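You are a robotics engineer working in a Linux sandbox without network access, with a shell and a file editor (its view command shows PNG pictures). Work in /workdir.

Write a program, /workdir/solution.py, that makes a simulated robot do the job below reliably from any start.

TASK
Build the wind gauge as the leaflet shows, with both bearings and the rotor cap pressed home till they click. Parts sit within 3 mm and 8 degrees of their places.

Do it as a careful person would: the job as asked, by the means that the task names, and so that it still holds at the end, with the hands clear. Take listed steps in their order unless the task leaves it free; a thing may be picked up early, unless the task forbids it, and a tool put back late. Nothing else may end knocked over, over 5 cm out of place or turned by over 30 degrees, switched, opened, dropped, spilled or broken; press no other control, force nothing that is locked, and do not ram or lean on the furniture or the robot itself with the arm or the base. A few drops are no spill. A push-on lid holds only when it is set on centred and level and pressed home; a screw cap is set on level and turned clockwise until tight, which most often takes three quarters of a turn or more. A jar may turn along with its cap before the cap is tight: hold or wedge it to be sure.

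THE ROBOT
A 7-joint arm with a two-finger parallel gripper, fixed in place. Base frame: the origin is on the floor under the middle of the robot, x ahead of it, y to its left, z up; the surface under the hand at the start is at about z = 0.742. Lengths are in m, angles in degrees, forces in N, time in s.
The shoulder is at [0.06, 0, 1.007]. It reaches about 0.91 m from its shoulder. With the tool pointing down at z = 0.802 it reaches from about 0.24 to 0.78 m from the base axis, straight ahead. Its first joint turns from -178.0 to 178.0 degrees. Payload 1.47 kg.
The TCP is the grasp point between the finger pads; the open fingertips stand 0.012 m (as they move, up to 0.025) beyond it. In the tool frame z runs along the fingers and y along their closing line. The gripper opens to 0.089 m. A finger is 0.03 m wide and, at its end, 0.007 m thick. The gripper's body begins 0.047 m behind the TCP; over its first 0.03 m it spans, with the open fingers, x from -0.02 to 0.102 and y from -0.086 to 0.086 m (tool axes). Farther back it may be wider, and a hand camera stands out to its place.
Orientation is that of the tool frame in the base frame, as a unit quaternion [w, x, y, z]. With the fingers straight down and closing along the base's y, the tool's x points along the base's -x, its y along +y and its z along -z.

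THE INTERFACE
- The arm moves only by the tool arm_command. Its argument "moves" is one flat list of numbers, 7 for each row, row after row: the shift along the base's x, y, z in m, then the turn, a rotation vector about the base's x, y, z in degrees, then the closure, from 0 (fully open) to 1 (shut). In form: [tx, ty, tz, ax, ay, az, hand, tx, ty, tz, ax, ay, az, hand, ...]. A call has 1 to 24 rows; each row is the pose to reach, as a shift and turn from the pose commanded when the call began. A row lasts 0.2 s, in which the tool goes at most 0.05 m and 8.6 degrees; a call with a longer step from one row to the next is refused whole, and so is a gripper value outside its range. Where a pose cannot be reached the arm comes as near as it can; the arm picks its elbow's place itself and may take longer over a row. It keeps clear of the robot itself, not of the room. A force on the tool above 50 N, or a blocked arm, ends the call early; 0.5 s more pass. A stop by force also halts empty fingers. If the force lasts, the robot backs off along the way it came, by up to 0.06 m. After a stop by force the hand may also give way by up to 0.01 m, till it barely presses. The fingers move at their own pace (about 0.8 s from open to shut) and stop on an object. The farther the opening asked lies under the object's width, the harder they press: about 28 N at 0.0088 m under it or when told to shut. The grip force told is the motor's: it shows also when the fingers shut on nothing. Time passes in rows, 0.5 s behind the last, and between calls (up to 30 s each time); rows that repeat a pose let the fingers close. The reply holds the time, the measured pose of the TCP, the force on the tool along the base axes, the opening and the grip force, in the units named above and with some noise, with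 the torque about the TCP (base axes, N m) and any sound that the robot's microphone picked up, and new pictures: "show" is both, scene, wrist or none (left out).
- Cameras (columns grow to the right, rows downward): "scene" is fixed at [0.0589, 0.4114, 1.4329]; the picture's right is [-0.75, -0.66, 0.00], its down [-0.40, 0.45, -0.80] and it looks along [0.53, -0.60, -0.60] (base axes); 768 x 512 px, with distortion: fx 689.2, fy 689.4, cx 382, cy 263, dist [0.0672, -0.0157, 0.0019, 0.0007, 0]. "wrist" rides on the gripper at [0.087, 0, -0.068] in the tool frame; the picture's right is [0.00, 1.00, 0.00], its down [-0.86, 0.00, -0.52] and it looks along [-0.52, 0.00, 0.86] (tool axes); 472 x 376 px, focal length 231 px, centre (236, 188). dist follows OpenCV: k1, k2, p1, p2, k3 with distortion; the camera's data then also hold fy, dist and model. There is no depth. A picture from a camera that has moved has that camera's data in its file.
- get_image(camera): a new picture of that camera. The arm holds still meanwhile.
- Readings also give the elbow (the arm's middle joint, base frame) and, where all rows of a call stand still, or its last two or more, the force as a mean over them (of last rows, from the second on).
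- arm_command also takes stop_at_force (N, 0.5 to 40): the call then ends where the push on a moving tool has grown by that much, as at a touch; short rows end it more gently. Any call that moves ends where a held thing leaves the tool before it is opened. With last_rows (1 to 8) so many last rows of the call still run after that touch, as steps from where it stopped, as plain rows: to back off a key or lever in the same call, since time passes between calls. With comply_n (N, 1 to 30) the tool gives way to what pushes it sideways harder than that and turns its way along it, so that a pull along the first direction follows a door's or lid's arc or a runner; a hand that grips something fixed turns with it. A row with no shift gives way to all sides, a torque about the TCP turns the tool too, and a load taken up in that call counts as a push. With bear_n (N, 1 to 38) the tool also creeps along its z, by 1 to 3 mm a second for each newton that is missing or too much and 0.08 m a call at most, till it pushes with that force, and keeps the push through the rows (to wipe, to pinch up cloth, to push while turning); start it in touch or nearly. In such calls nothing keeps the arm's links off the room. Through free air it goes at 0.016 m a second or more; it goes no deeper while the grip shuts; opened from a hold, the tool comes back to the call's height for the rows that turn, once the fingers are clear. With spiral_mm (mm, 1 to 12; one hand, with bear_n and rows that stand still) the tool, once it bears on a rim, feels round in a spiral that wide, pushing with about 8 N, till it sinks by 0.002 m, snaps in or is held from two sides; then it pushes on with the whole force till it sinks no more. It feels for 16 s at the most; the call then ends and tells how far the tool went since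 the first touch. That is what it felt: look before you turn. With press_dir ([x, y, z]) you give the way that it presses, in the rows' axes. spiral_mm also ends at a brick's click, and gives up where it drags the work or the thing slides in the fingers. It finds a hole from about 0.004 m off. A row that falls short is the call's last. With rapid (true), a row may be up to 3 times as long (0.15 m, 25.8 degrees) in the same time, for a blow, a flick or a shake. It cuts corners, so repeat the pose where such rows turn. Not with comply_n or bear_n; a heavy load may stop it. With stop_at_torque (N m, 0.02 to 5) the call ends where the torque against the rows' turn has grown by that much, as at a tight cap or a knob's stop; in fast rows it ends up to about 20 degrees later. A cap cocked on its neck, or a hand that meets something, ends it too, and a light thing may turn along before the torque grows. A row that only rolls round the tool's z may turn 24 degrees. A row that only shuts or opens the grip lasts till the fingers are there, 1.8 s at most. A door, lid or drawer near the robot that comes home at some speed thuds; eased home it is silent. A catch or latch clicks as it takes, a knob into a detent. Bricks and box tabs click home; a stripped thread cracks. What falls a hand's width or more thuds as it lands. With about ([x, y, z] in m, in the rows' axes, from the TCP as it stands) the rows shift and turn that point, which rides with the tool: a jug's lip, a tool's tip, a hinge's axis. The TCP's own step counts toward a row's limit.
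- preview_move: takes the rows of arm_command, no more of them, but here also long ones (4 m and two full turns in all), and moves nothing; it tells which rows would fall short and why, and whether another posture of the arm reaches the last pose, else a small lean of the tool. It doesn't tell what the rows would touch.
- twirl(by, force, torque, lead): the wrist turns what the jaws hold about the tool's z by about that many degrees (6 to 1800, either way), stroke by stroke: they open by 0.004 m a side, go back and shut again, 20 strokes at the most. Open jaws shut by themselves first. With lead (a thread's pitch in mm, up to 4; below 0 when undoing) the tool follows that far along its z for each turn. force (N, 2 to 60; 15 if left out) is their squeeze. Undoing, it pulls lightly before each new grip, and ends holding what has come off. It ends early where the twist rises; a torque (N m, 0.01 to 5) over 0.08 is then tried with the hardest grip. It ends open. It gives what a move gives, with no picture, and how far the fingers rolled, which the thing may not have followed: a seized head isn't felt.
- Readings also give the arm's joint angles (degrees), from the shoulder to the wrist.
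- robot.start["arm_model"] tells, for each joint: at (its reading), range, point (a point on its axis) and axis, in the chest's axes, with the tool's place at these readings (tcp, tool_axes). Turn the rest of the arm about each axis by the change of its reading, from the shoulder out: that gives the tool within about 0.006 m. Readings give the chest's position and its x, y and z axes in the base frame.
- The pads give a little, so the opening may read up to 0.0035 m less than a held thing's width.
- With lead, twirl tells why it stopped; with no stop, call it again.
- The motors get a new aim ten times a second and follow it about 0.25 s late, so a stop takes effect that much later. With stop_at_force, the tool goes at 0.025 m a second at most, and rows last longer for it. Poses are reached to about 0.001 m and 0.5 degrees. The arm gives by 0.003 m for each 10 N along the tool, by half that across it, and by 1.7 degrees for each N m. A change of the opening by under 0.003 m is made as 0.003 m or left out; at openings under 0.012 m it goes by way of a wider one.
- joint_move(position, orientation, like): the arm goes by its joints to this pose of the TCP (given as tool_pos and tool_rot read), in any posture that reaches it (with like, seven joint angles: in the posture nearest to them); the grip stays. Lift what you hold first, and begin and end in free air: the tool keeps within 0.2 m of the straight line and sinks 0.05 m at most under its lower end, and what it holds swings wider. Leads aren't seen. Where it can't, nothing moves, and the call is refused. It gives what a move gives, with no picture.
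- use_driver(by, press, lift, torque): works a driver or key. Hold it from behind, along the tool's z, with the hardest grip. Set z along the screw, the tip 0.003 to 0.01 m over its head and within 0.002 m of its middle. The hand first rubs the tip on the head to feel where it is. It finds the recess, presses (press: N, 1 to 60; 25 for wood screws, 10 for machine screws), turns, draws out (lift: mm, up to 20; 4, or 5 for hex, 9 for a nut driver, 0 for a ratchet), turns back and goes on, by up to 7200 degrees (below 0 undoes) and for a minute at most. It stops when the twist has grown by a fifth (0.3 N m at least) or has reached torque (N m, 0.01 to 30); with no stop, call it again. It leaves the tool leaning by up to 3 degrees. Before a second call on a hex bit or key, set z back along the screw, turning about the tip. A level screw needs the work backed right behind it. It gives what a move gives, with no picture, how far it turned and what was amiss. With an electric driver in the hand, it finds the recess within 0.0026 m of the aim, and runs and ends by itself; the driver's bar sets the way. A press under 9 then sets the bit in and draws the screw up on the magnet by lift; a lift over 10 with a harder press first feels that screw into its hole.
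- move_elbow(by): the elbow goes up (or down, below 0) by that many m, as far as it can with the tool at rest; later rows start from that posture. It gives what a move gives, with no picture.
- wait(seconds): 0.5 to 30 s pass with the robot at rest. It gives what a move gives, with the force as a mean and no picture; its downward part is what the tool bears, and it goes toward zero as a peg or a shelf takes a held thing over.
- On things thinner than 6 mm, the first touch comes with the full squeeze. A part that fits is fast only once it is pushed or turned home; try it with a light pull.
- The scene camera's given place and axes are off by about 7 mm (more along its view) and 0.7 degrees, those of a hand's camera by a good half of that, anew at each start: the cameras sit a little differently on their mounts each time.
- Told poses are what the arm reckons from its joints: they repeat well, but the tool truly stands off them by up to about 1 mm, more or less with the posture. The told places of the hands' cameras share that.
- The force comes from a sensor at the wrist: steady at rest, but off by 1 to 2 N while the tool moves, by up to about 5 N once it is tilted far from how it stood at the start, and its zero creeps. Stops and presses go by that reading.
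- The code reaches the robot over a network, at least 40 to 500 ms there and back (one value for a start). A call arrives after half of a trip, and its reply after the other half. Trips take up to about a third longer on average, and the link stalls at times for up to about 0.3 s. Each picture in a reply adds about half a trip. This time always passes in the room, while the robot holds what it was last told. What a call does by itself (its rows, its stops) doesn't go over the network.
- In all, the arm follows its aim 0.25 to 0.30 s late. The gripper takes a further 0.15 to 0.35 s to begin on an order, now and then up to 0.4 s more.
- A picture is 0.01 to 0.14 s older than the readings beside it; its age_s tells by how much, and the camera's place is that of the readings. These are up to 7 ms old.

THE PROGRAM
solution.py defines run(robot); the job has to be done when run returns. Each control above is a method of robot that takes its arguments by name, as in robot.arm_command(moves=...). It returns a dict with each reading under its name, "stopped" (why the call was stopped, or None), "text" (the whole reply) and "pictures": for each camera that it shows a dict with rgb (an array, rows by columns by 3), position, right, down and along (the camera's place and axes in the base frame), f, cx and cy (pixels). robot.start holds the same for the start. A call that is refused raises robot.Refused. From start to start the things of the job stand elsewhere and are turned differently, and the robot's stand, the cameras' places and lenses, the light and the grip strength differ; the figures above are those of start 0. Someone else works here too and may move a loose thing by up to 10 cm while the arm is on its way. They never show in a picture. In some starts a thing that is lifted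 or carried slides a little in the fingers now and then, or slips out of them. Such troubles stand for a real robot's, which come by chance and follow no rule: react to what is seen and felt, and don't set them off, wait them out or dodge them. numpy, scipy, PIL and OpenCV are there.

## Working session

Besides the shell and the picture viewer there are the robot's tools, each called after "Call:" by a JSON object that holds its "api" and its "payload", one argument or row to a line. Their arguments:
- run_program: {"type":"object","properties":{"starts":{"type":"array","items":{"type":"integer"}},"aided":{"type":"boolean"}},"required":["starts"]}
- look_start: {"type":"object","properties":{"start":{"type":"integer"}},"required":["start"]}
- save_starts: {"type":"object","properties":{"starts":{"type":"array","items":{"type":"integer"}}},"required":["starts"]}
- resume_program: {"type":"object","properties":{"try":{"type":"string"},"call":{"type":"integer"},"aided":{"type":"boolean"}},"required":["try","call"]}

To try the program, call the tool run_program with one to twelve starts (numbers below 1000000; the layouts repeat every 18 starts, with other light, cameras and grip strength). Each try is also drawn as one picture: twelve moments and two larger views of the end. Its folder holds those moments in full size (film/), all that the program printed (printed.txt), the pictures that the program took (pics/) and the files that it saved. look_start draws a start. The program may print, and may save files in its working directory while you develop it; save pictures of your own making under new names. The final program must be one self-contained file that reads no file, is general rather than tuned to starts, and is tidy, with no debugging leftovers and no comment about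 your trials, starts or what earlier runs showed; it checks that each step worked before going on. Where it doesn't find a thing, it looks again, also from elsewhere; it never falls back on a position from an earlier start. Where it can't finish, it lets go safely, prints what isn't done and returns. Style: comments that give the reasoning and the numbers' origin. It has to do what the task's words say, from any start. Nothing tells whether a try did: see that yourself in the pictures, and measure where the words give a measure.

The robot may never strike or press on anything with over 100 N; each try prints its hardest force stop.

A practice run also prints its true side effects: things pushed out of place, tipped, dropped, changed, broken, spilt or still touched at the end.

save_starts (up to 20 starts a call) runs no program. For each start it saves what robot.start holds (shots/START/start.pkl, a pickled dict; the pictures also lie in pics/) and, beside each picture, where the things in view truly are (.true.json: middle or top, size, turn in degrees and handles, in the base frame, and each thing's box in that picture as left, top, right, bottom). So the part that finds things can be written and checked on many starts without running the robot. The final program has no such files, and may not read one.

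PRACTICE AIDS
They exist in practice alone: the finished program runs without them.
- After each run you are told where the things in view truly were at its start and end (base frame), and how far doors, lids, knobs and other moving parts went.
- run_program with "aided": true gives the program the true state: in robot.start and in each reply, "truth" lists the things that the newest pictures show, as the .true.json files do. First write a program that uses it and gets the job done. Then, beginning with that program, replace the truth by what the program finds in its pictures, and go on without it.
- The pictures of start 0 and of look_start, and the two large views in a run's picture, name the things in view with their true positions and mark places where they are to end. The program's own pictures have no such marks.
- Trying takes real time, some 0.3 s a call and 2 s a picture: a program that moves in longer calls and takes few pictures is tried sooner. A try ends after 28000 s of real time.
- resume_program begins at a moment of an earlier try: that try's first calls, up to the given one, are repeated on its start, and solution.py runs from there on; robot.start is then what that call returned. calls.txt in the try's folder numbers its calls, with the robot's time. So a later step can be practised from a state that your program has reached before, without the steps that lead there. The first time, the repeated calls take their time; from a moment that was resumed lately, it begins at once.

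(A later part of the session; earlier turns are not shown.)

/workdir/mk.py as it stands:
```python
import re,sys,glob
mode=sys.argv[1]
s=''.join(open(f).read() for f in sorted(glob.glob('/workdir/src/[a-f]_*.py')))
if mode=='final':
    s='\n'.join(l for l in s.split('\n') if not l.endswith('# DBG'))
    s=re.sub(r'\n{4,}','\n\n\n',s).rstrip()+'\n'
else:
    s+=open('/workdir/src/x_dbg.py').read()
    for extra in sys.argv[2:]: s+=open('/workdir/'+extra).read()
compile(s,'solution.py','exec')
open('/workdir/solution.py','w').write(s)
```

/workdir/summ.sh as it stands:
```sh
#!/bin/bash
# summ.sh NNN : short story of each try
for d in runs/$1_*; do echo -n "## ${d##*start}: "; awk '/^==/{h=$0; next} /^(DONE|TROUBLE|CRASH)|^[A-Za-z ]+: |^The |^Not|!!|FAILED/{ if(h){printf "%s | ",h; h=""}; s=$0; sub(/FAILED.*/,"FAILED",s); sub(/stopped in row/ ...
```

```bash
cd /workdir && ./summ.sh 058 | cut -c1-420
```

```text
## 378: == fin 340.2 |  !! 410.4 [0.5556, -0.4691, 0.917] 0.0299 thud None [] | fin: SIMULATED DROP. |  stand 0.83 0 [-0.1 -0.7] vane 0.27 2 [ 0.2 -0.1] !! 543.1 [0.6042, -0.1353, 0.9349] 0.0 thud row 11: the held thing left the tool; the commanded pose is now the measured | fin: the part slipped out of the fingers. | DONE 893.2 | 
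## 379: == fin 346.3 |  !! 380.2 [0.5583, -0.4367, 0.9198] 0.03 thud None [] | fin: SIMULATED DROP. |  !! 481.6 [0.5806, -0.4413, 0.7814] 0.0773 None row 1: force | Picking up the fin: something is in the way of the fingers. |  !! 653.0 [0.598, -0.4202, 0.7963] 0.0767 None row 1: force | Picking up the fin: something is in the way of the fingers. |  !! 815.8 [0.6006, -0.3959, 0.777] 0.0767 None row 1: force | Picking
## 380: == fin 342.4 |  !! 415.1 [0.6058, -0.3656, 0.9347] 0.03 thud None [] | fin: SIMULATED DROP. |  !! 664.3 [0.4785, -0.0931, 0.7752] 0.0048 None row 1: the force on the tool passed its limit at 50 N (the readings are from after the stop); the commanded pose is now th | Picking up the fin: the fingers did not close on the fin. |  !! 762.8 [0.5077, -0.098, 0.9874] 0.0 thud row 4: the held thing left the tool; the 
## 381: == fin 371.8 |  !! 438.4 [0.6073, -0.4464, 0.8719] 0.03 thud None [] | fin: SIMULATED DROP. | Not done: fin. | DONE 927.0 | 
## 382: == fin 325.1 | fin: SIMULATED DROP. | Not done: fin. | DONE 778.7 | 
## 383: == fin 345.9 | fin: SIMULATED DROP. | Not done: fin. | DONE 830.1 | 
## 384: == fin 374.1 |  !! 449.9 [0.629, -0.3216, 0.9285] 0.03 thud None [] | fin: SIMULATED DROP. |  !! 726.3 [0.568, -0.1412, 0.9612] 0.0 thud row 14: the held thing left the tool; the commanded pose is now the measured one [] | fin: the part slipped out of the fingers. | Not done: fin. | DONE 1104.7 | 
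## 385: == fin 349.3 |  !! 420.6 [0.6191, -0.3011, 0.9185] 0.0299 thud None [] | fin: SIMULATED DROP. | Picking up the fin: the fingers did not close on the fin. | DONE 780.6 | 
## 386: == vane 242.3 |  !! 293.7 [0.7741, -0.2397, 0.8324] 0.0 None row 6: the held thing left the tool; the commanded pose is now the measured one [] | vane: the part slipped out of the fingers. | == fin 467.5 | fin: SIMULATED DROP. | DONE 713.0 | 
## 387: == vane bearing 163.8 | vane bearing: the bearing is not where it was. | == fin 418.1 |  !! 493.8 [0.5575, -0.4975, 0.9406] 0.03 thud None [] | fin: SIMULATED DROP. | DONE 1236.4 | 
## 391: == fin 419.6 |  !! 493.0 [0.7215, -0.1876, 0.9281] 0.03 thud None [] | fin: SIMULATED DROP. |  !! 655.3 [0.7891, -0.2975, 0.7783] 0.0432 None row 1: force | Picking up the fin: the fingers did not close on the fin. | DONE 1058.4 | 
## 394: == vane bearing 153.7 | vane bearing: the bearing is not where it was. | == fin 356.9 |  !! 396.8 [0.6631, -0.0928, 0.9362] 0.03 thud None [] | fin: SIMULATED DROP. | Picking up the fin: the fingers did not close on the fin. | Picking up the fin: the fingers did not close on the fin. | Picking up the fin: the fingers did not close on the fin. |  !! 767.8 [0.73, -0.1511, 0.7856] 0.0437 None row 1: force | Pick
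```

Call:
{"api": "run_program", "payload": {
  "starts": [380,381,382,383,384,387],
  "aided": true
}}

```text
start 380: the program ran to its end; ended at 776 s after 390 calls; force stops 0; side effects: none; picture: runs/059_start380/film.png
truly, at the start (base frame, m): wind gauge arm middle [0.648, -0.085, 0.789], turned -92.0 degrees; rotor hub middle [0.685, 0.284, 0.783], turned -92.0 degrees; wind scoop middle [0.715, 0.192, 0.768], turned -92.0 degrees; wind scoop middle [0.64, 0.195, 0.768], turned -92.0 degrees; wind scoop middle [0.565, 0.197, 0.768], turned -92.0 degrees; wind vane middle [0.683, -0.423, 0.775], turned -98.0 degrees; tail fin middle [0.611, -0.396, 0.783], turned -98.0 degrees; sealed bearing middle [0.544, -0.367, 0.754], turned -98.0 degrees; sealed bearing middle [0.534, -0.442, 0.754], turned -98.0 degrees; rotor cap middle [0.585, 0.287, 0.755], turned -92.0 degrees; vane parts tray middle [0.613, -0.417, 0.76], turned -98.0 degrees
truly, at the end (base frame, m): wind gauge arm middle [0.648, -0.085, 0.789], turned -92.0 degrees; rotor hub middle [0.685, 0.284, 0.783], turned -92.0 degrees; wind scoop middle [0.715, 0.192, 0.768], turned -92.0 degrees; wind scoop middle [0.64, 0.195, 0.768], turned -92.0 degrees; wind scoop middle [0.565, 0.197, 0.768], turned -92.0 degrees; wind vane middle [0.644, -0.198, 0.843], turned -92.0 degrees; tail fin middle [0.641, -0.269, 0.884], turned -93.0 degrees; sealed bearing middle [0.644, -0.195, 0.837], turned -78.0 degrees; sealed bearing middle [0.651, 0.025, 0.837], turned -53.0 degrees; rotor cap middle [0.585, 0.287, 0.755], turned -92.0 degrees
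                                                                                                                                                                                                                                                                                                                                                                                                                                                                                                                                                                                                                                                                                                                                                                                                                                                                                                                                                                                                                                                                                                                                                                                                                                                                                                                                                                                                                                                                                                                                                                                                                                                                                                                                                                                                                                                                                                                                                                                                                                                                                                                                                                                                                                                                                                                                                                                                                                                                                                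                                                                                                  .

start 381: the program ran to its end; ended at 982 s after 467 calls; force stops 0; side effects: none; picture: runs/059_start381/film.png
truly, at the start (base frame, m): wind gauge arm middle [0.656, -0.17, 0.783], turned -92.0 degrees; rotor hub middle [0.691, 0.199, 0.777], turned -92.0 degrees; wind scoop middle [0.721, 0.107, 0.762], turned -92.0 degrees; wind scoop middle [0.646, 0.109, 0.762], turned -92.0 degrees; wind scoop middle [0.571, 0.111, 0.762], turned -92.0 degrees; wind vane middle [0.681, -0.471, 0.769], turned -96.0 degrees; tail fin middle [0.608, -0.446, 0.777], turned -96.0 degrees; sealed bearing middle [0.541, -0.418, 0.748], turned -96.0 degrees; sealed bearing middle [0.533, -0.493, 0.748], turned -96.0 degrees; rotor cap middle [0.591, 0.202, 0.749], turned -92.0 degrees; vane parts tray middle [0.611, -0.466, 0.754], turned -96.0 degrees
truly, at the end (base frame, m): wind gauge arm middle [0.656, -0.17, 0.783], turned -92.0 degrees; rotor hub middle [0.691, 0.199, 0.777], turned -92.0 degrees; wind scoop middle [0.721, 0.107, 0.762], turned -92.0 degrees; wind scoop middle [0.646, 0.109, 0.762], turned -92.0 degrees; wind scoop middle [0.571, 0.111, 0.762], turned -92.0 degrees; wind vane middle [0.652, -0.283, 0.837], turned -90.0 degrees; tail fin middle [0.652, -0.355, 0.878], turned -90.0 degrees; sealed bearing middle [0.652, -0.28, 0.831], turned -96.0 degrees; sealed bearing middle [0.659, -0.06, 0.831], turned -71.0 degrees; rotor cap middle [0.591, 0.202, 0.749], turned -92.0 degrees
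                                                                                                                                                                                                                                                                                                                                                                                                                                                                                                                                                                                                                                                                                                                                                                                                                                                                                                                                                                                                                                                                                                                                                                                                                                                                                                                                                                                                                                                                                                                                                                                                                                                                                                                                                                                                                                                                                                                                                                                                                                                                                                                                                                                                                                                                                                                                                                                                                                                                                                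                                                                                                  .

start 382: the program ran to its end; ended at 526 s after 309 calls; force stops 0; side effects: none; picture: runs/059_start382/film.png
truly, at the start (base frame, m): wind gauge arm middle [0.682, -0.003, 0.781], turned -88.0 degrees; rotor hub middle [0.695, 0.368, 0.774], turned -88.0 degrees; wind scoop middle [0.73, 0.278, 0.76], turned -88.0 degrees; wind scoop middle [0.655, 0.276, 0.76], turned -88.0 degrees; wind scoop middle [0.58, 0.273, 0.76], turned -88.0 degrees; wind vane middle [0.725, -0.288, 0.767], turned -91.0 degrees; tail fin middle [0.651, -0.269, 0.775], turned -91.0 degrees; sealed bearing middle [0.581, -0.248, 0.746], turned -91.0 degrees; sealed bearing middle [0.58, -0.323, 0.746], turned -91.0 degrees; rotor cap middle [0.595, 0.365, 0.747], turned -88.0 degrees; vane parts tray middle [0.655, -0.29, 0.752], turned -91.0 degrees
truly, at the end (base frame, m): wind gauge arm middle [0.682, -0.003, 0.781], turned -88.0 degrees; rotor hub middle [0.695, 0.368, 0.774], turned -88.0 degrees; wind scoop middle [0.73, 0.278, 0.76], turned -88.0 degrees; wind scoop middle [0.655, 0.276, 0.76], turned -88.0 degrees; wind scoop middle [0.58, 0.273, 0.76], turned -88.0 degrees; wind vane middle [0.685, -0.115, 0.834], turned -88.0 degrees; tail fin middle [0.688, -0.187, 0.876], turned -88.0 degrees; sealed bearing middle [0.685, -0.113, 0.829], turned -72.0 degrees; sealed bearing middle [0.678, 0.107, 0.829], turned -49.0 degrees; rotor cap middle [0.595, 0.365, 0.747], turned -88.0 degrees
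                                                                                                                                                                                                                                                                                                                                                                                                                                                                                                                                                                                                                                                                                                                                                                                                                                                                                                                                                                                                                                                                                                                                                                                                                                                                                                                                                                                                                                                                                                                                                                                                                                                                                                                                                                                                                                                                                                                                                                                                                                                                                                                                                                                                                                                                                                                                                                                                                                                                                                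                                                                                                  .

start 383: the program ran to its end; ended at 1414 s after 614 calls; force stops 0; side effects: none; picture: runs/059_start383/film.png
truly, at the start (base frame, m): wind gauge arm middle [0.709, -0.061, 0.793], turned -87.0 degrees; rotor hub middle [0.714, 0.31, 0.786], turned -87.0 degrees; wind scoop middle [0.751, 0.221, 0.772], turned -87.0 degrees; wind scoop middle [0.676, 0.217, 0.772], turned -87.0 degrees; wind scoop middle [0.601, 0.213, 0.772], turned -87.0 degrees; wind vane middle [0.746, -0.347, 0.779], turned -93.0 degrees; tail fin middle [0.673, -0.326, 0.786], turned -93.0 degrees; sealed bearing middle [0.604, -0.302, 0.758], turned -93.0 degrees; sealed bearing middle [0.6, -0.377, 0.758], turned -93.0 degrees; rotor cap middle [0.614, 0.304, 0.759], turned -87.0 degrees
truly, at the end (base frame, m): wind gauge arm middle [0.709, -0.061, 0.793], turned -87.0 degrees; rotor hub middle [0.714, 0.31, 0.786], turned -87.0 degrees; wind scoop middle [0.751, 0.221, 0.772], turned -87.0 degrees; wind scoop middle [0.676, 0.217, 0.772], turned -87.0 degrees; wind scoop middle [0.601, 0.213, 0.772], turned -87.0 degrees; wind vane middle [0.715, -0.174, 0.846], turned -87.0 degrees; tail fin middle [0.719, -0.245, 0.887], turned -87.0 degrees; sealed bearing middle [0.715, -0.171, 0.841], turned -78.0 degrees; sealed bearing middle [0.703, 0.049, 0.841], turned -54.0 degrees; rotor cap middle [0.614, 0.304, 0.759], turned -87.0 degrees
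                                                                                                                                                                                                                                                                                                                                                                                                                                                                                                                                                                                                                                                                                                                                                                                                                                                                                                                                                                                                                                                                                                                                                                                                                                                                                                                                                                                                                                                                                                                                                                                                                                                                                                                                                                                                                                                                                                                                                                                                                                                                                                                                                                                                                                                                                                                                                                                                                                                                                                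                                                                                                  .

start 384: the program ran to its end; ended at 2806 s after 1287 calls; force stops 0; side effects: none; picture: runs/059_start384/film.png
truly, at the start (base frame, m): wind gauge arm middle [0.666, -0.008, 0.783], turned -89.0 degrees; rotor hub middle [0.686, 0.362, 0.776], turned -89.0 degrees; wind scoop middle [0.72, 0.272, 0.762], turned -89.0 degrees; wind scoop middle [0.645, 0.271, 0.762], turned -89.0 degrees; wind scoop middle [0.57, 0.27, 0.762], turned -89.0 degrees; wind vane middle [0.703, -0.345, 0.769], turned -97.0 degrees; tail fin middle [0.631, -0.319, 0.776], turned -97.0 degrees; sealed bearing middle [0.564, -0.29, 0.748], turned -97.0 degrees; sealed bearing middle [0.555, -0.364, 0.748], turned -97.0 degrees; rotor cap middle [0.586, 0.361, 0.749], turned -89.0 degrees; rotor parts tray middle [0.637, 0.292, 0.754], turned -89.0 degrees
truly, at the end (base frame, m): wind gauge arm middle [0.666, -0.008, 0.783], turned -89.0 degrees; rotor hub middle [0.686, 0.362, 0.776], turned -89.0 degrees; wind scoop middle [0.72, 0.272, 0.762], turned -89.0 degrees; wind scoop middle [0.645, 0.271, 0.762], turned -89.0 degrees; wind scoop middle [0.57, 0.27, 0.762], turned -89.0 degrees; wind vane middle [0.667, -0.121, 0.836], turned -91.0 degrees; tail fin middle [0.666, -0.192, 0.877], turned -91.0 degrees; sealed bearing middle [0.667, -0.118, 0.831], turned -79.0 degrees; sealed bearing middle [0.664, 0.102, 0.831], turned 44.0 degrees; rotor cap middle [0.586, 0.361, 0.749], turned -89.0 degrees
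                                                                                                                                                                                                                                                                                                                                                                                                                                                                                                                                                                                                                                                                                                                                                                                                                                                                                                                                                                                                                                                                                                                                                                                                                                                                                                                                                                                                                                                                                                                                                                                                                                                                                                                                                                                                                                                                                                                                                                                                                                                                                                                                                                                                                                                                                                                                                                                                                                                                                                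                                                                                                  .

start 387: the program ran to its end; ended at 644 s after 313 calls; force stops 0; side effects: none; picture: runs/059_start387/film.png
truly, at the start (base frame, m): wind gauge arm middle [0.636, -0.283, 0.796], turned -99.0 degrees; rotor hub middle [0.721, 0.078, 0.789], turned -99.0 degrees; wind scoop middle [0.738, -0.017, 0.775], turned -99.0 degrees; wind scoop middle [0.664, -0.005, 0.775], turned -99.0 degrees; wind scoop middle [0.59, 0.007, 0.775], turned -99.0 degrees; wind vane middle [0.618, -0.568, 0.782], turned -101.0 degrees; tail fin middle [0.548, -0.537, 0.789], turned -101.0 degrees; sealed bearing middle [0.484, -0.504, 0.761], turned -101.0 degrees; sealed bearing middle [0.469, -0.577, 0.761], turned -101.0 degrees; rotor cap middle [0.622, 0.094, 0.762], turned -99.0 degrees
truly, at the end (base frame, m): wind gauge arm middle [0.636, -0.283, 0.796], turned -99.0 degrees; rotor hub middle [0.721, 0.078, 0.789], turned -99.0 degrees; wind scoop middle [0.738, -0.017, 0.775], turned -99.0 degrees; wind scoop middle [0.664, -0.005, 0.775], turned -99.0 degrees; wind scoop middle [0.59, 0.007, 0.775], turned -99.0 degrees; wind vane middle [0.618, -0.395, 0.849], turned -100.0 degrees; tail fin middle [0.605, -0.465, 0.89], turned -100.0 degrees; sealed bearing middle [0.618, -0.392, 0.844], turned -101.0 degrees; sealed bearing middle [0.654, -0.175, 0.844], turned -77.0 degrees; rotor cap middle [0.622, 0.094, 0.762], turned -99.0 degrees
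                                                                                                                                                                                                                                                                                                                                                                                                                                                                                                                                                                                                                                                                                                                                                                                                                                                                                                                                                                                                                                                                                                                                                                                                                                                                                                                                                                                                                                                                                                                                                                                                                                                                                                                                                                                                                                                                                                                                                                                                                                                                                                                                                                                                                                                                                                                                                                                                                                                                                                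                                                                                                  .
```

```bash
cd /workdir && python3 mk.py final && cmp solution.py final_v8.py && echo same && rm -rf src_old12 && cp -r src src_old12 && ./summ.sh 059 | cut -c1-900
```

```text
same
## 380: == fin 340.9 |  !! 412.6 [0.61, -0.401, 0.8903] 0.03 thud None [] | fin: SIMULATED DROP. | DONE 775.5 | 
## 381: == fin 416.4 |  !! 478.3 [0.6033, -0.4437, 0.9055] 0.03 thud None [] | fin: SIMULATED DROP. | Picking up the fin: the fingers did not close on the fin. | DONE 981.8 | 
## 382: == fin 319.9 | fin: SIMULATED DROP. | DONE 526.3 | 
## 383: == fin 347.3 |  !! 410.0 [0.6751, -0.2581, 0.9395] 0.03 thud None [] | fin: SIMULATED DROP. | Picking up the fin: the fingers did not close on the fin. |  !! 592.7 [0.6623, -0.2847, 0.786] 0.0488 None row 1: force | Picking up the fin: something is in the way of the fingers. |  !! 754.9 [0.6618, -0.285, 0.7863] 0.0488 None row 1: force | Picking up the fin: something is in the way of the fingers. |  !! 919.4 [0.659, -0.2828, 0.7782] 0.0564 None row 3: the held thing left the tool; the commanded pose is now the measured one [] | Picking up the fin: the fingers did not close on the fin. | Picking up the fin: the fingers did not close on the fin. | DONE 1414.4 | 
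## 384: == rotor bearing 72.7 |  !! 110.4 [0.6485, 0.0362, 0.885] 0.0 thud row 12: the held thing left the tool; the commanded pose is now the measured one [] | rotor bearing: the part slipped out of the fingers. |  FAILED | == fin 645.7 |  !! 717.4 [0.6295, -0.3228, 0.8873] 0.03 thud None [] | fin: SIMULATED DROP. |  FAILED |  FAILED |  FAILED |  FAILED |  FAILED |  FAILED |  FAILED |  FAILED |  FAILED |  !! 1497.3 [0.4842, -0.0072, 1.0317] 0.0 thud row 7: the held thing left the tool; the commanded pose is now the measured one [] | Putting the fin back: the part slipped out of the fingers. |  !! 1652.4 [0.5162, -0.1399, 0.7608] 0.044 None row 1: force |  !! 1750.7 [0.4894, -0.0257, 0.7605] 0.0559 None row 3: the held thing left the tool; the commanded pose is now the measured one [] | Picking up the fin: the fingers did not close on the fin. |  !! 1839.1 [0.5005, -0.0256, 0.7604] 0.055
## 387: == fin 374.7 | fin: SIMULATED DROP. | DONE 644.1 | 
```

Call:
{"api": "run_program", "payload": {
  "starts": [396,397,398,399,400,401,402,403,404,405,406,407]
}}

```text
start 396: the program ran to its end; ended at 1096 s after 619 calls; force stops 0; side effects: none; picture: runs/060_start396/film.png
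truly, at the start (base frame, m): wind gauge arm middle [0.643, -0.187, 0.785], turned -95.0 degrees; rotor hub middle [0.701, 0.179, 0.778], turned -95.0 degrees; wind scoop middle [0.726, 0.086, 0.764], turned -95.0 degrees; wind scoop middle [0.651, 0.093, 0.764], turned -95.0 degrees; wind scoop middle [0.576, 0.099, 0.764], turned -95.0 degrees; wind vane middle [0.629, -0.489, 0.771], turned -91.0 degrees; tail fin middle [0.554, -0.471, 0.778], turned -91.0 degrees; sealed bearing middle [0.485, -0.449, 0.75], turned -91.0 degrees; sealed bearing middle [0.484, -0.524, 0.75], turned -91.0 degrees; rotor cap middle [0.602, 0.188, 0.751], turned -95.0 degrees; rotor parts tray middle [0.645, 0.114, 0.756], turned -95.0 degrees
truly, at the end (base frame, m): wind gauge arm middle [0.643, -0.187, 0.785], turned -95.0 degrees; rotor hub middle [0.652, -0.077, 0.845], turned -95.0 degrees; wind scoop middle [0.655, -0.128, 0.862], turned -94.0 degrees; wind scoop middle [0.607, -0.055, 0.862], turned 145.0 degrees; wind scoop middle [0.694, -0.049, 0.862], turned 25.0 degrees; wind vane middle [0.633, -0.299, 0.838], turned -95.0 degrees; tail fin middle [0.627, -0.371, 0.879], turned -95.0 degrees; sealed bearing middle [0.633, -0.296, 0.833], turned -86.0 degrees; rotor cap middle [0.652, -0.077, 0.876], turned 171.0 degrees
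All parts of the wind gauge are in place.

start 397: the program ran to its end; ended at 930 s after 540 calls; force stops 0; side effects: none; picture: runs/060_start397/film.png
truly, at the start (base frame, m): wind gauge arm middle [0.649, -0.178, 0.787], turned -98.0 degrees; rotor hub middle [0.723, 0.185, 0.78], turned -98.0 degrees; wind scoop middle [0.743, 0.091, 0.766], turned -98.0 degrees; wind scoop middle [0.669, 0.101, 0.766], turned -98.0 degrees; wind scoop middle [0.595, 0.111, 0.766], turned -98.0 degrees; wind vane middle [0.633, -0.456, 0.773], turned -90.0 degrees; tail fin middle [0.558, -0.438, 0.78], turned -91.0 degrees; sealed bearing middle [0.488, -0.418, 0.752], turned -91.0 degrees; sealed bearing middle [0.488, -0.493, 0.752], turned -91.0 degrees; rotor cap middle [0.624, 0.199, 0.753], turned -98.0 degrees; vane parts tray middle [0.563, -0.458, 0.758], turned -91.0 degrees
truly, at the end (base frame, m): wind gauge arm middle [0.649, -0.178, 0.787], turned -98.0 degrees; rotor hub middle [0.664, -0.069, 0.847], turned -98.0 degrees; wind scoop middle [0.665, -0.119, 0.864], turned -97.0 degrees; wind scoop middle [0.62, -0.044, 0.864], turned 142.0 degrees; wind scoop middle [0.708, -0.043, 0.864], turned 22.0 degrees; wind vane middle [0.634, -0.29, 0.84], turned -98.0 degrees; tail fin middle [0.625, -0.361, 0.881], turned -97.0 degrees; sealed bearing middle [0.635, -0.287, 0.835], turned -87.0 degrees; rotor cap middle [0.664, -0.069, 0.878], turned -167.0 degrees
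All parts of the wind gauge are in place.

start 398: the program ran to its end; ended at 940 s after 538 calls; force stops 0; side effects: none; picture: runs/060_start398/film.png
truly, at the start (base frame, m): wind gauge arm middle [0.648, -0.085, 0.795], turned -92.0 degrees; rotor hub middle [0.685, 0.284, 0.788], turned -92.0 degrees; wind scoop middle [0.715, 0.192, 0.774], turned -92.0 degrees; wind scoop middle [0.64, 0.195, 0.774], turned -92.0 degrees; wind scoop middle [0.565, 0.197, 0.774], turned -92.0 degrees; wind vane middle [0.683, -0.423, 0.781], turned -98.0 degrees; tail fin middle [0.611, -0.396, 0.789], turned -98.0 degrees; sealed bearing middle [0.544, -0.367, 0.76], turned -98.0 degrees; sealed bearing middle [0.534, -0.441, 0.76], turned -98.0 degrees; rotor cap middle [0.585, 0.288, 0.761], turned -92.0 degrees
truly, at the end (base frame, m): wind gauge arm middle [0.648, -0.085, 0.795], turned -92.0 degrees; rotor hub middle [0.651, 0.025, 0.855], turned -92.0 degrees; wind scoop middle [0.657, -0.025, 0.872], turned -92.0 degrees; wind scoop middle [0.605, 0.046, 0.872], turned 148.0 degrees; wind scoop middle [0.692, 0.055, 0.872], turned 28.0 degrees; wind vane middle [0.644, -0.197, 0.848], turned -92.0 degrees; tail fin middle [0.641, -0.269, 0.89], turned -92.0 degrees; sealed bearing middle [0.644, -0.195, 0.843], turned -78.0 degrees; rotor cap middle [0.651, 0.025, 0.887], turned -163.0 degrees
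All parts of the wind gauge are in place.

start 399: the program ran to its end; ended at 1007 s after 545 calls; force stops 0; side effects: none; picture: runs/060_start399/film.png
truly, at the start (base frame, m): wind gauge arm middle [0.656, -0.17, 0.777], turned -92.0 degrees; rotor hub middle [0.691, 0.199, 0.771], turned -92.0 degrees; wind scoop middle [0.721, 0.107, 0.756], turned -92.0 degrees; wind scoop middle [0.646, 0.109, 0.756], turned -92.0 degrees; wind scoop middle [0.571, 0.111, 0.756], turned -92.0 degrees; wind vane middle [0.681, -0.471, 0.763], turned -96.0 degrees; tail fin middle [0.608, -0.446, 0.771], turned -96.0 degrees; sealed bearing middle [0.541, -0.418, 0.742], turned -96.0 degrees; sealed bearing middle [0.533, -0.493, 0.742], turned -96.0 degrees; rotor cap middle [0.591, 0.202, 0.743], turned -92.0 degrees
truly, at the end (base frame, m): wind gauge arm middle [0.656, -0.17, 0.777], turned -92.0 degrees; rotor hub middle [0.659, -0.06, 0.838], turned -92.0 degrees; wind scoop middle [0.664, -0.111, 0.854], turned -92.0 degrees; wind scoop middle [0.613, -0.04, 0.854], turned 148.0 degrees; wind scoop middle [0.7, -0.031, 0.854], turned 27.0 degrees; wind vane middle [0.652, -0.283, 0.83], turned -92.0 degrees; tail fin middle [0.65, -0.355, 0.872], turned -93.0 degrees; sealed bearing middle [0.652, -0.28, 0.825], turned -96.0 degrees; rotor cap middle [0.659, -0.06, 0.869], turned -178.0 degrees
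All parts of the wind gauge are in place.

start 400: the program ran to its end; ended at 1003 s after 528 calls; force stops 0; side effects: none; picture: runs/060_start400/film.png
truly, at the start (base frame, m): wind gauge arm middle [0.682, -0.003, 0.785], turned -88.0 degrees; rotor hub middle [0.695, 0.368, 0.778], turned -88.0 degrees; wind scoop middle [0.73, 0.278, 0.764], turned -88.0 degrees; wind scoop middle [0.655, 0.276, 0.764], turned -88.0 degrees; wind scoop middle [0.58, 0.273, 0.764], turned -88.0 degrees; wind vane middle [0.725, -0.288, 0.771], turned -91.0 degrees; tail fin middle [0.651, -0.269, 0.779], turned -91.0 degrees; sealed bearing middle [0.581, -0.248, 0.75], turned -91.0 degrees; sealed bearing middle [0.58, -0.323, 0.75], turned -91.0 degrees; rotor cap middle [0.595, 0.365, 0.751], turned -88.0 degrees; vane parts tray middle [0.655, -0.29, 0.756], turned -91.0 degrees
truly, at the end (base frame, m): wind gauge arm middle [0.682, -0.003, 0.785], turned -88.0 degrees; rotor hub middle [0.678, 0.108, 0.845], turned -88.0 degrees; wind scoop middle [0.687, 0.058, 0.862], turned -88.0 degrees; wind scoop middle [0.63, 0.124, 0.862], turned 152.0 degrees; wind scoop middle [0.716, 0.14, 0.862], turned 32.0 degrees; wind vane middle [0.685, -0.115, 0.838], turned -89.0 degrees; tail fin middle [0.687, -0.187, 0.88], turned -89.0 degrees; sealed bearing middle [0.685, -0.113, 0.833], turned -76.0 degrees; rotor cap middle [0.678, 0.108, 0.877], turned -154.0 degrees
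All parts of the wind gauge are in place.

start 401: the program ran to its end; ended at 1174 s after 545 calls; force stops 0; side effects: none; picture: runs/060_start401/film.png
truly, at the start (base frame, m): wind gauge arm middle [0.709, -0.061, 0.777], turned -87.0 degrees; rotor hub middle [0.714, 0.31, 0.771], turned -87.0 degrees; wind scoop middle [0.751, 0.221, 0.756], turned -87.0 degrees; wind scoop middle [0.676, 0.217, 0.756], turned -87.0 degrees; wind scoop middle [0.601, 0.213, 0.756], turned -87.0 degrees; wind vane middle [0.746, -0.347, 0.763], turned -93.0 degrees; tail fin middle [0.673, -0.326, 0.771], turned -93.0 degrees; sealed bearing middle [0.604, -0.302, 0.742], turned -93.0 degrees; sealed bearing middle [0.6, -0.377, 0.742], turned -93.0 degrees; rotor cap middle [0.614, 0.304, 0.743], turned -87.0 degrees
truly, at the end (base frame, m): wind gauge arm middle [0.709, -0.061, 0.777], turned -87.0 degrees; rotor hub middle [0.703, 0.049, 0.838], turned -87.0 degrees; wind scoop middle [0.714, 0.0, 0.854], turned -86.0 degrees; wind scoop middle [0.655, 0.065, 0.854], turned 153.0 degrees; wind scoop middle [0.741, 0.083, 0.854], turned 33.0 degrees; wind vane middle [0.715, -0.174, 0.831], turned -87.0 degrees; tail fin middle [0.718, -0.245, 0.872], turned -87.0 degrees; sealed bearing middle [0.715, -0.171, 0.825], turned -78.0 degrees; rotor cap middle [0.703, 0.049, 0.869], turned -170.0 degrees
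All parts of the wind gauge are in place.

start 402: the program ran to its end; ended at 955 s after 557 calls; force stops 0; side effects: none; picture: runs/060_start402/film.png
truly, at the start (base frame, m): wind gauge arm middle [0.666, -0.008, 0.787], turned -89.0 degrees; rotor hub middle [0.686, 0.362, 0.78], turned -89.0 degrees; wind scoop middle [0.72, 0.272, 0.766], turned -89.0 degrees; wind scoop middle [0.645, 0.271, 0.766], turned -89.0 degrees; wind scoop middle [0.57, 0.27, 0.766], turned -89.0 degrees; wind vane middle [0.703, -0.345, 0.773], turned -97.0 degrees; tail fin middle [0.631, -0.319, 0.781], turned -97.0 degrees; sealed bearing middle [0.564, -0.29, 0.752], turned -97.0 degrees; sealed bearing middle [0.555, -0.364, 0.752], turned -97.0 degrees; rotor cap middle [0.586, 0.361, 0.753], turned -89.0 degrees
truly, at the end (base frame, m): wind gauge arm middle [0.666, -0.008, 0.787], turned -89.0 degrees; rotor hub middle [0.664, 0.102, 0.847], turned -90.0 degrees; wind scoop middle [0.672, 0.052, 0.864], turned -90.0 degrees; wind scoop middle [0.617, 0.12, 0.864], turned 150.0 degrees; wind scoop middle [0.704, 0.133, 0.864], turned 30.0 degrees; wind vane middle [0.667, -0.12, 0.84], turned -89.0 degrees; tail fin middle [0.668, -0.19, 0.883], turned -89.0 degrees; sealed bearing middle [0.667, -0.118, 0.835], turned -78.0 degrees; rotor cap middle [0.664, 0.102, 0.879], turned -160.0 degrees
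rotor bearing: the bearing is not where it was.
All parts of the wind gauge are in place.

start 403: the program ran to its end; ended at 1009 s after 558 calls; force stops 0; side effects: none; picture: runs/060_start403/film.png
truly, at the start (base frame, m): wind gauge arm middle [0.653, -0.196, 0.782], turned -93.0 degrees; rotor hub middle [0.697, 0.173, 0.775], turned -93.0 degrees; wind scoop middle [0.725, 0.08, 0.761], turned -93.0 degrees; wind scoop middle [0.65, 0.084, 0.761], turned -93.0 degrees; wind scoop middle [0.575, 0.088, 0.761], turned -93.0 degrees; wind vane middle [0.682, -0.529, 0.767], turned -104.0 degrees; tail fin middle [0.614, -0.494, 0.775], turned -104.0 degrees; sealed bearing middle [0.551, -0.458, 0.747], turned -104.0 degrees; sealed bearing middle [0.532, -0.531, 0.747], turned -104.0 degrees; rotor cap middle [0.597, 0.178, 0.748], turned -93.0 degrees; rotor parts tray middle [0.643, 0.105, 0.753], turned -93.0 degrees
truly, at the end (base frame, m): wind gauge arm middle [0.653, -0.196, 0.782], turned -93.0 degrees; rotor hub middle [0.659, -0.086, 0.842], turned -91.0 degrees; wind scoop middle [0.665, -0.136, 0.859], turned -91.0 degrees; wind scoop middle [0.612, -0.066, 0.859], turned 149.0 degrees; wind scoop middle [0.699, -0.055, 0.859], turned 29.0 degrees; wind vane middle [0.647, -0.308, 0.835], turned -93.0 degrees; tail fin middle [0.643, -0.379, 0.877], turned -93.0 degrees; sealed bearing middle [0.648, -0.306, 0.83], turned -99.0 degrees; rotor cap middle [0.659, -0.086, 0.873], turned -179.0 degrees
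All parts of the wind gauge are in place.

start 404: the program ran to its end; ended at 1068 s after 567 calls; force stops 0; side effects: none; picture: runs/060_start404/film.png
truly, at the start (base frame, m): wind gauge arm middle [0.692, 0.028, 0.793], turned -82.0 degrees; rotor hub middle [0.663, 0.398, 0.786], turned -82.0 degrees; wind scoop middle [0.708, 0.312, 0.772], turned -82.0 degrees; wind scoop middle [0.634, 0.302, 0.772], turned -82.0 degrees; wind scoop middle [0.56, 0.291, 0.772], turned -82.0 degrees; wind vane middle [0.775, -0.247, 0.779], turned -84.0 degrees; tail fin middle [0.699, -0.237, 0.786], turned -85.0 degrees; sealed bearing middle [0.628, -0.224, 0.758], turned -85.0 degrees; sealed bearing middle [0.635, -0.299, 0.758], turned -85.0 degrees; rotor cap middle [0.564, 0.383, 0.759], turned -82.0 degrees
truly, at the end (base frame, m): wind gauge arm middle [0.692, 0.028, 0.793], turned -82.0 degrees; rotor hub middle [0.676, 0.137, 0.853], turned -81.0 degrees; wind scoop middle [0.691, 0.089, 0.87], turned -81.0 degrees; wind scoop middle [0.626, 0.148, 0.87], turned 158.0 degrees; wind scoop middle [0.709, 0.174, 0.87], turned 39.0 degrees; wind vane middle [0.709, -0.084, 0.846], turned -82.0 degrees; tail fin middle [0.718, -0.155, 0.887], turned -82.0 degrees; sealed bearing middle [0.708, -0.081, 0.841], turned -70.0 degrees; rotor cap middle [0.676, 0.137, 0.884], turned -163.0 degrees
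vane: the part slipped out of the fingers.
All parts of the wind gauge are in place.

start 405: the program ran to its end; ended at 1760 s after 945 calls; force stops 0; side effects: none; picture: runs/060_start405/film.png
truly, at the start (base frame, m): wind gauge arm middle [0.636, -0.283, 0.791], turned -99.0 degrees; rotor hub middle [0.721, 0.078, 0.784], turned -99.0 degrees; wind scoop middle [0.738, -0.017, 0.77], turned -99.0 degrees; wind scoop middle [0.664, -0.005, 0.77], turned -99.0 degrees; wind scoop middle [0.59, 0.007, 0.77], turned -99.0 degrees; wind vane middle [0.618, -0.568, 0.777], turned -101.0 degrees; tail fin middle [0.548, -0.537, 0.785], turned -101.0 degrees; sealed bearing middle [0.484, -0.504, 0.756], turned -101.0 degrees; sealed bearing middle [0.469, -0.577, 0.756], turned -101.0 degrees; rotor cap middle [0.622, 0.094, 0.757], turned -99.0 degrees; rotor parts tray middle [0.66, 0.017, 0.762], turned -99.0 degrees
truly, at the end (base frame, m): wind gauge arm middle [0.636, -0.283, 0.791], turned -99.0 degrees; rotor hub middle [0.652, -0.174, 0.851], turned -98.0 degrees; wind scoop middle [0.652, -0.224, 0.868], turned -98.0 degrees; wind scoop middle [0.608, -0.149, 0.868], turned 142.0 degrees; wind scoop middle [0.696, -0.149, 0.868], turned 22.0 degrees; wind vane middle [0.619, -0.394, 0.844], turned -98.0 degrees; tail fin middle [0.608, -0.465, 0.885], turned -98.0 degrees; sealed bearing middle [0.619, -0.391, 0.839], turned -95.0 degrees; rotor cap middle [0.652, -0.174, 0.883], turned 175.0 degrees
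rotor bearing: the rotor bearing does not go in.
Putting the bearing back: a pose is out of reach.
Picking up the bearing: the fingers did not close on the bearing.
Picking up the bearing: the fingers did not close on the bearing.
Picking up the bearing: the fingers did not close on the bearing.
Picking up the bearing: the part slipped out of the fingers.
All parts of the wind gauge are in place.

start 406: the program ran to its end; ended at 999 s after 547 calls; force stops 0; side effects: none; picture: runs/060_start406/film.png
truly, at the start (base frame, m): wind gauge arm middle [0.658, -0.046, 0.786], turned -98.0 degrees; rotor hub middle [0.733, 0.317, 0.779], turned -98.0 degrees; wind scoop middle [0.753, 0.222, 0.765], turned -98.0 degrees; wind scoop middle [0.679, 0.233, 0.765], turned -98.0 degrees; wind scoop middle [0.604, 0.243, 0.765], turned -98.0 degrees; wind vane middle [0.661, -0.369, 0.772], turned -107.0 degrees; tail fin middle [0.594, -0.331, 0.78], turned -107.0 degrees; sealed bearing middle [0.533, -0.292, 0.751], turned -107.0 degrees; sealed bearing middle [0.512, -0.364, 0.751], turned -107.0 degrees; rotor cap middle [0.634, 0.331, 0.752], turned -98.0 degrees; vane parts tray middle [0.593, -0.352, 0.757], turned -107.0 degrees; wind gauge leaflet middle [0.879, -0.127, 0.873], turned -98.0 degrees
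truly, at the end (base frame, m): wind gauge arm middle [0.658, -0.046, 0.786], turned -98.0 degrees; rotor hub middle [0.673, 0.063, 0.846], turned -98.0 degrees; wind scoop middle [0.673, 0.012, 0.863], turned -98.0 degrees; wind scoop middle [0.629, 0.087, 0.863], turned 142.0 degrees; wind scoop middle [0.716, 0.088, 0.863], turned 22.0 degrees; wind vane middle [0.643, -0.158, 0.839], turned -98.0 degrees; tail fin middle [0.633, -0.229, 0.881], turned -98.0 degrees; sealed bearing middle [0.643, -0.155, 0.834], turned -90.0 degrees; rotor cap middle [0.673, 0.063, 0.878], turned -157.0 degrees
cap: the cap is not where it was.
All parts of the wind gauge are in place.

start 407: the program ran to its end; ended at 1005 s after 519 calls; force stops 0; side effects: none; picture: runs/060_start407/film.png
truly, at the start (base frame, m): wind gauge arm middle [0.649, -0.116, 0.788], turned -94.0 degrees; rotor hub middle [0.696, 0.252, 0.782], turned -94.0 degrees; wind scoop middle [0.723, 0.159, 0.767], turned -94.0 degrees; wind scoop middle [0.648, 0.164, 0.767], turned -94.0 degrees; wind scoop middle [0.574, 0.168, 0.767], turned -94.0 degrees; wind vane middle [0.67, -0.396, 0.774], turned -90.0 degrees; tail fin middle [0.595, -0.379, 0.782], turned -90.0 degrees; sealed bearing middle [0.525, -0.359, 0.753], turned -90.0 degrees; sealed bearing middle [0.525, -0.434, 0.753], turned -90.0 degrees; rotor cap middle [0.597, 0.258, 0.754], turned -94.0 degrees
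truly, at the end (base frame, m): wind gauge arm middle [0.649, -0.116, 0.788], turned -94.0 degrees; rotor hub middle [0.655, -0.006, 0.849], turned -94.0 degrees; wind scoop middle [0.659, -0.057, 0.865], turned -94.0 degrees; wind scoop middle [0.61, 0.015, 0.865], turned 146.0 degrees; wind scoop middle [0.697, 0.022, 0.865], turned 26.0 degrees; wind vane middle [0.642, -0.229, 0.841], turned -93.0 degrees; tail fin middle [0.638, -0.3, 0.883], turned -93.0 degrees; sealed bearing middle [0.642, -0.226, 0.836], turned -89.0 degrees; rotor cap middle [0.655, -0.006, 0.88], turned -165.0 degrees
All parts of the wind gauge are in place.
```

```bash
cd /workdir && ls runs/060_start402 runs/060_start402/film | head -40; ls runs/060_start402/pics | tail -24; tail -75 runs/060_start402/calls.txt | cut -c1-200
```

```text
runs/060_start402:
calls.txt
film
film.png
pics
printed.txt
solution.py

runs/060_start402/film:
00_0s.png
01_51s.png
02_76s.png
03_113s.png
04_159s.png
05_224s.png
06_278s.png
07_398s.png
08_556s.png
09_743s.png
10_837s.png
11_955s.png
539_wrist.json
539_wrist.png
544_wrist.json
544_wrist.png
547_wrist.json
547_wrist.png
557_wrist.json
557_wrist.png
561_wrist.json
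561_wrist.png
563_wrist.json
563_wrist.png
596_wrist.json
596_wrist.png
598_wrist.json
598_wrist.png
601_wrist.json
601_wrist.png
603_wrist.json
603_wrist.png
606_wrist.json
606_wrist.png
608_wrist.json
608_wrist.png
483 780.2 s arm_command
484 781.0 s arm_command
485 785.1 s arm_command
486 816.6 s arm_command
487 817.4 s arm_command
488 819.0 s arm_command
489 819.8 s arm_command
490 836.7 s arm_command
491 837.7 s arm_command
492 839.7 s arm_command
493 840.5 s arm_command
494 842.8 s arm_command
495 844.6 s arm_command
496 845.4 s arm_command
497 846.4 s arm_command
498 847.1 s arm_command
499 847.9 s arm_command
500 848.7 s arm_command
501 850.3 s arm_command
502 852.3 s arm_command
503 853.8 s arm_command
504 855.1 s arm_command
505 856.1 s arm_command
506 856.9 s arm_command
507 858.0 s arm_command
508 859.0 s arm_command
509 859.8 s arm_command
510 860.5 s arm_command
511 861.6 s arm_command
512 862.4 s arm_command
513 863.5 s arm_command
514 864.2 s arm_command
515 865.0 s arm_command
516 865.9 s arm_command
517 866.7 s arm_command
518 867.5 s arm_command
519 868.9 s arm_command
520 874.3 s arm_command
521 875.1 s arm_command
522 875.8 s arm_command
523 876.6 s arm_command
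524 877.4 s arm_command
525 878.6 s arm_command
526 879.8 s arm_command
527 881.0 s arm_command
528 882.1 s arm_command
529 883.3 s arm_command
530 884.5 s arm_command
531 885.7 s arm_command
532 886.9 s arm_command
533 888.1 s arm_command
534 890.0 s arm_command
535 891.2 s arm_command
536 893.1 s arm_command
537 894.3 s arm_command
538 895.5 s arm_command
539 896.7 s arm_command
540 898.3 s arm_command
541 900.3 s arm_command
542 902.5 s arm_command
543 907.6 s arm_command
544 908.4 s arm_command
545 911.0 s arm_command
546 911.8 s arm_command
547 913.5 s arm_command
548 916.5 s arm_command
549 918.0 s arm_command
550 920.4 s arm_command
551 921.2 s arm_command
552 935.4 s arm_command
553 936.2 s arm_command
554 938.6 s arm_command
555 939.4 s arm_command
556 952.9 s arm_command
557 955.2 s arm_command
```

View /workdir/runs/060_start402/film.png

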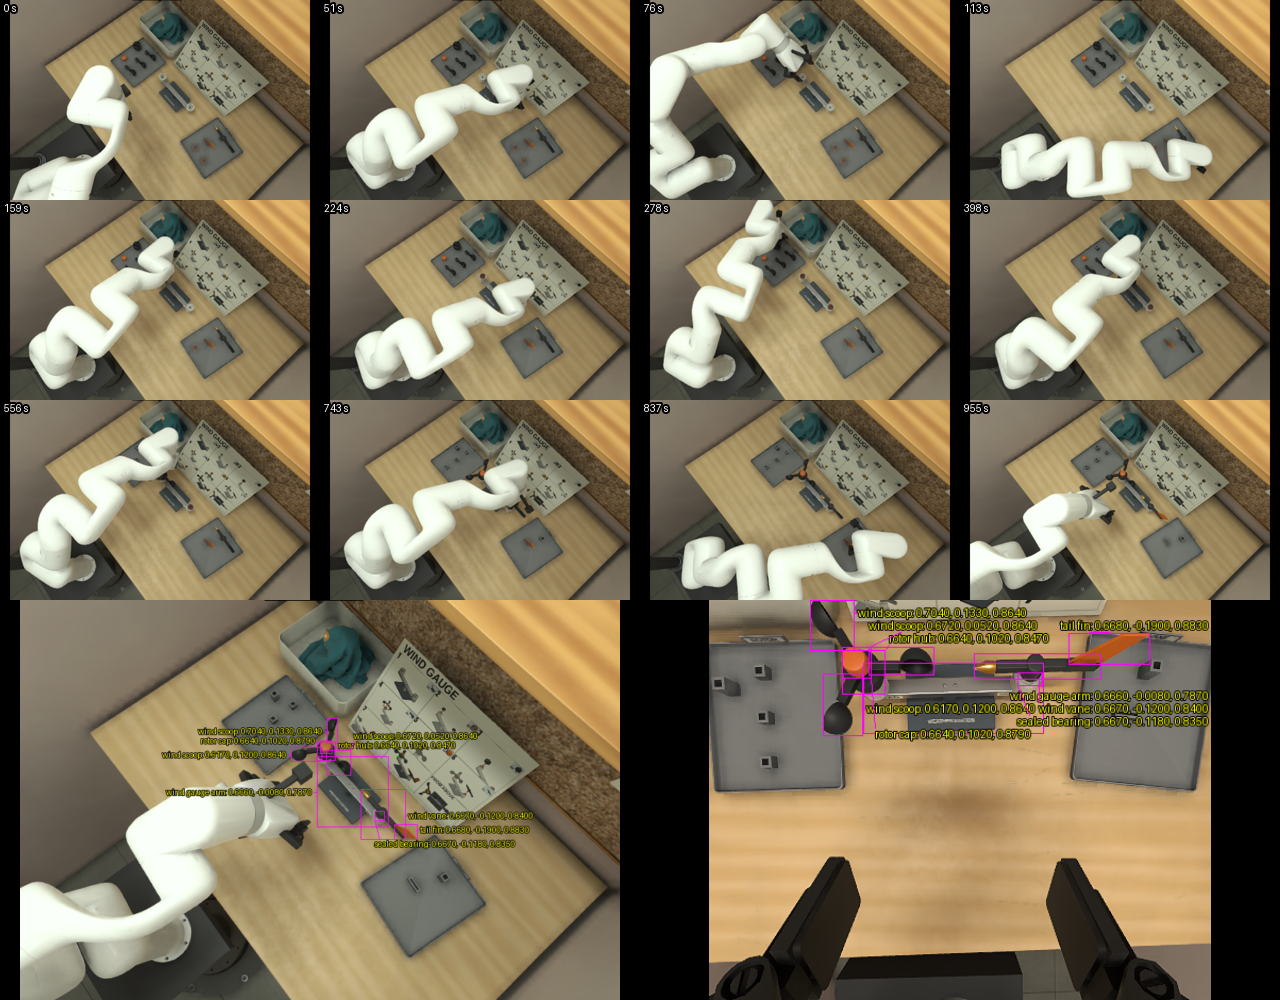

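```bash
cd /workdir && cat off384.py; cat chk054.py | head -40; grep -n "def fin_shape" -A12 src/b_shapes.py; grep -n "def vane_shape" -A14 src/b_shapes.py
```

```text
import json,sys,numpy as np
from PIL import Image
import dbgsol as S
from dbgsol import *
D='runs/056_start384/pics/'
def pic(n):
    j=json.load(open(D+f'{n:03d}_wrist.json')); j['rgb']=np.array(Image.open(D+f'{n:03d}_wrist.png').convert('RGB')); return j
lens=shift(0.087,0,-0.068); lens[:3,:3]=Rotation.from_matrix(np.array([[0,1,0],[-0.857,0,-0.515],[-0.515,0,0.857]]).T).as_matrix()
def V(n,w=0.0888):
    r=dict(pictures=dict(wrist=pic(n)),tool=np.eye(4),width=w); v=View(r); v.tool=v.camera@inv(lens); return v
class A: reply={}
b=Builder.__new__(Builder); b.arm=A(); b.mount=np.eye(4); b.built={}; b.table=0.737
it=iter([14,18,23,28,33,38,42]); b.look_at=lambda *a,**k: V(next(it))
b.calibrate(upright([0.666,-0.008,0.737],-89))
for s in STEPS[:2]: b.built[s.name]=Body(BEARING.shape,b.built['stand'].pose@s.seat)
def insp(name,a,c):
    s=STEP_NAMED[name]; views=[V(a),V(c)]
    part = Body(s.kind.shape, b.built[s.parent].pose @ s.seat)
    print(name,b.refit_gauge(views,s.parent,[part])); print(b.sits(s,views)); print('hub vs seat',show(inv(b.built['stand'].pose@STEP_NAMED['hub'].seat)@b.built['hub'].pose))
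    return views
def lu(a,c):
    vs=[]
    for n in (a,c):
        vs.append(V(n,0.012)); b.refit_gauge(vs,'hub'); print('hub vs seat',show(inv(b.built['stand'].pose@STEP_NAMED['hub'].seat)@b.built['hub'].pose))
insp('hub',348,350); lu(373,375); insp('first scoop',401,403); lu(426,428); insp('second scoop',451,453); lu(474,476); views=insp('third scoop',502,506)
s=STEP_NAMED['third scoop']; p=Body(SCOOP.shape,b.built['hub'].pose@s.seat)
b.built.pop('third scoop',None)
fit([(p,(2,2,1,3,3,5))],views,b.mount,b.built.values())
print([ (support(p,[v],b.mount,b.built.values()),contrast(SCOOP,p,[v],b.mount,b.built.values())) for v in views])
import numpy as np
# stand, hub, three scoops, vane, fin, vane bearing, cap: x y z (mm) and turn, as reported at the end of each try
R={
372:"684 3 779 -91;685 114 840 -90;693 64 857 -90;638 132 857 150;725 145 857 30;682 -109 833 -91;681 -181 874 -91;682 -107 827 0;685 114 871 0",
373:"701 70 789 -75;673 176 850 -71;696 131 866 -71;622 179 866 168;700 219 866 49;729 -39 843 -76;746 -109 884 -76;728 -36 837 0;673 176 881 0",
374:"687 -178 786 -95;696 -68 846 -93;701 -118 863 -93;650 -46 863 147;737 -39 863 27;677 -290 839 -94;672 -362 880 -95;677 -287 834 0;696 -68 878 0",
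375:"681 -121 793 -93;686 -11 854 -93;692 -61 870 -92;640 10 870 147;727 19 870 27;675 -234 847 -92;672 -305 888 -92;675 -231 841 0;686 -11 885 0",
376:"661 148 785 -81;643 257 845 -78;661 209 862 -78;593 265 862 162;675 296 862 42;679 37 838 -82;689 -34 879 -82;678 39 833 0;643 257 877 0",
377:"656 -186 776 -104;682 -80 836 -106;676 -130 853 -106;642 -49 853 134;729 -60 853 14;629 -296 829 -103;613 -366 871 -104;630 -293 824 0;682 -80 868 0",
378:"643 -187 787 -95;653 -77 848 -95;656 -128 865 -95;608 -55 865 145;695 -50 865 25;633 -299 841 -95;626 -371 882 -95;633 -296 835 0;653 -77 879 0",
379:"649 -178 794 -98;664 -69 854 -97;665 -120 871 -97;620 -45 871 142;707 -43 871 23;634 -290 847 -98;624 -361 888 -99;635 -287 842 0;664 -69 885 0",
380:"648 -85 789 -92;652 25 850 -90;659 -25 867 -90;605 44 867 150;691 57 867 30;644 -198 843 -92;641 -269 884 -93;644 -195 837 0;652 25 881 0",
381:"656 -170 783 -92;659 -60 844 -88;667 -110 860 -88;611 -43 860 152;697 -27 860 32;652 -283 837 -92;650 -355 878 -92;652 -280 831 0;659 -60 875 0",
382:"682 -3 781 -88;678 107 841 -88;687 58 858 -88;630 124 858 152;716 140 858 32;685 -115 834 -88;688 -187 876 -89;685 -113 829 0;678 107 873 0",
383:"709 -61 793 -87;703 49 853 -87;713 -1 870 -87;655 64 870 153;740 82 870 33;715 -174 846 -88;718 -245 887 -88;715 -171 841 0;703 49 884 0"}
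rot=lambda a:np.exp(1j*np.radians(a))
sc=49.7+7.6j
nom=[(-110,60.4,0),(-110+sc,77.2,0),(-110+sc*rot(-120),77.2,-120),(-110+sc*rot(120),77.2,120),(112.5,53.3,0),(184,94.5,0),(110,48,None),(-110,91.7,None)]
print('      hub  sc1  sc2  sc3  vane fin  brg  cap | worst turn | scoops against the hub')
for s,r in R.items():
    a=np.array([[float(x) for x in p.split()] for p in r.split(';')]); st=a[0]; d=[];t=[];h=[]
    for k,(p,(xy,z,yaw)) in enumerate(zip(a[1:],nom)):
        q=complex(*(p-st)[:2])/rot(st[3]); d.append(np.hypot(abs(q-xy),p[2]-st[2]-z))
        if yaw is not None: t.append(abs((p[3]-st[3]-yaw+180)%360-180))
        if 1<=k<=3: h.append(abs(complex(*(p-a[1])[:2])/rot(a[1][3])-(xy+110)))
    print(s,np.round(d,1),max(t),np.round(h,1))
52:def fin_shape():
53-    """Origin where the middle of the tab meets the blade."""
54-    blade = [[-20.1, -1.5, 0], [23.8, -1.5, 0], [40.2, -1.5, 55.3], [12.9, -1.5, 55.3]]
55-    return Shape(1.0).prism(blade, [0, 3, 0]).box(-15.7, 15.7, 1.5, -9.5, 0)
56-
57-
43:def vane_shape():
44-    """Origin where the shaft meets the boss."""
45-    shape = Shape().cylinder(11.8, 0, 19.4).cylinder(4.7, -27.5, 0)
46-    shape.box(-49.8, 41.8, 5.9, 6, 17.8).box(41.8, 82.8, 5.9, 4.5, 18.1)
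47-    shape.cone([-50, 0, 12], [-61, 0, 12], 7.3, 7.3).cone([-63, 0, 12], [-78, 0, 12], 7.0, 0.5)
48-    shape.spacing = 1.0
49-    return shape.loop(rectangle(46.05, 78.55, 1.85, 18.1))
50-
51-
52-def fin_shape():
53-    """Origin where the middle of the tab meets the blade."""
54-    blade = [[-20.1, -1.5, 0], [23.8, -1.5, 0], [40.2, -1.5, 55.3], [12.9, -1.5, 55.3]]
55-    return Shape(1.0).prism(blade, [0, 3, 0]).box(-15.7, 15.7, 1.5, -9.5, 0)
56-
57-
```

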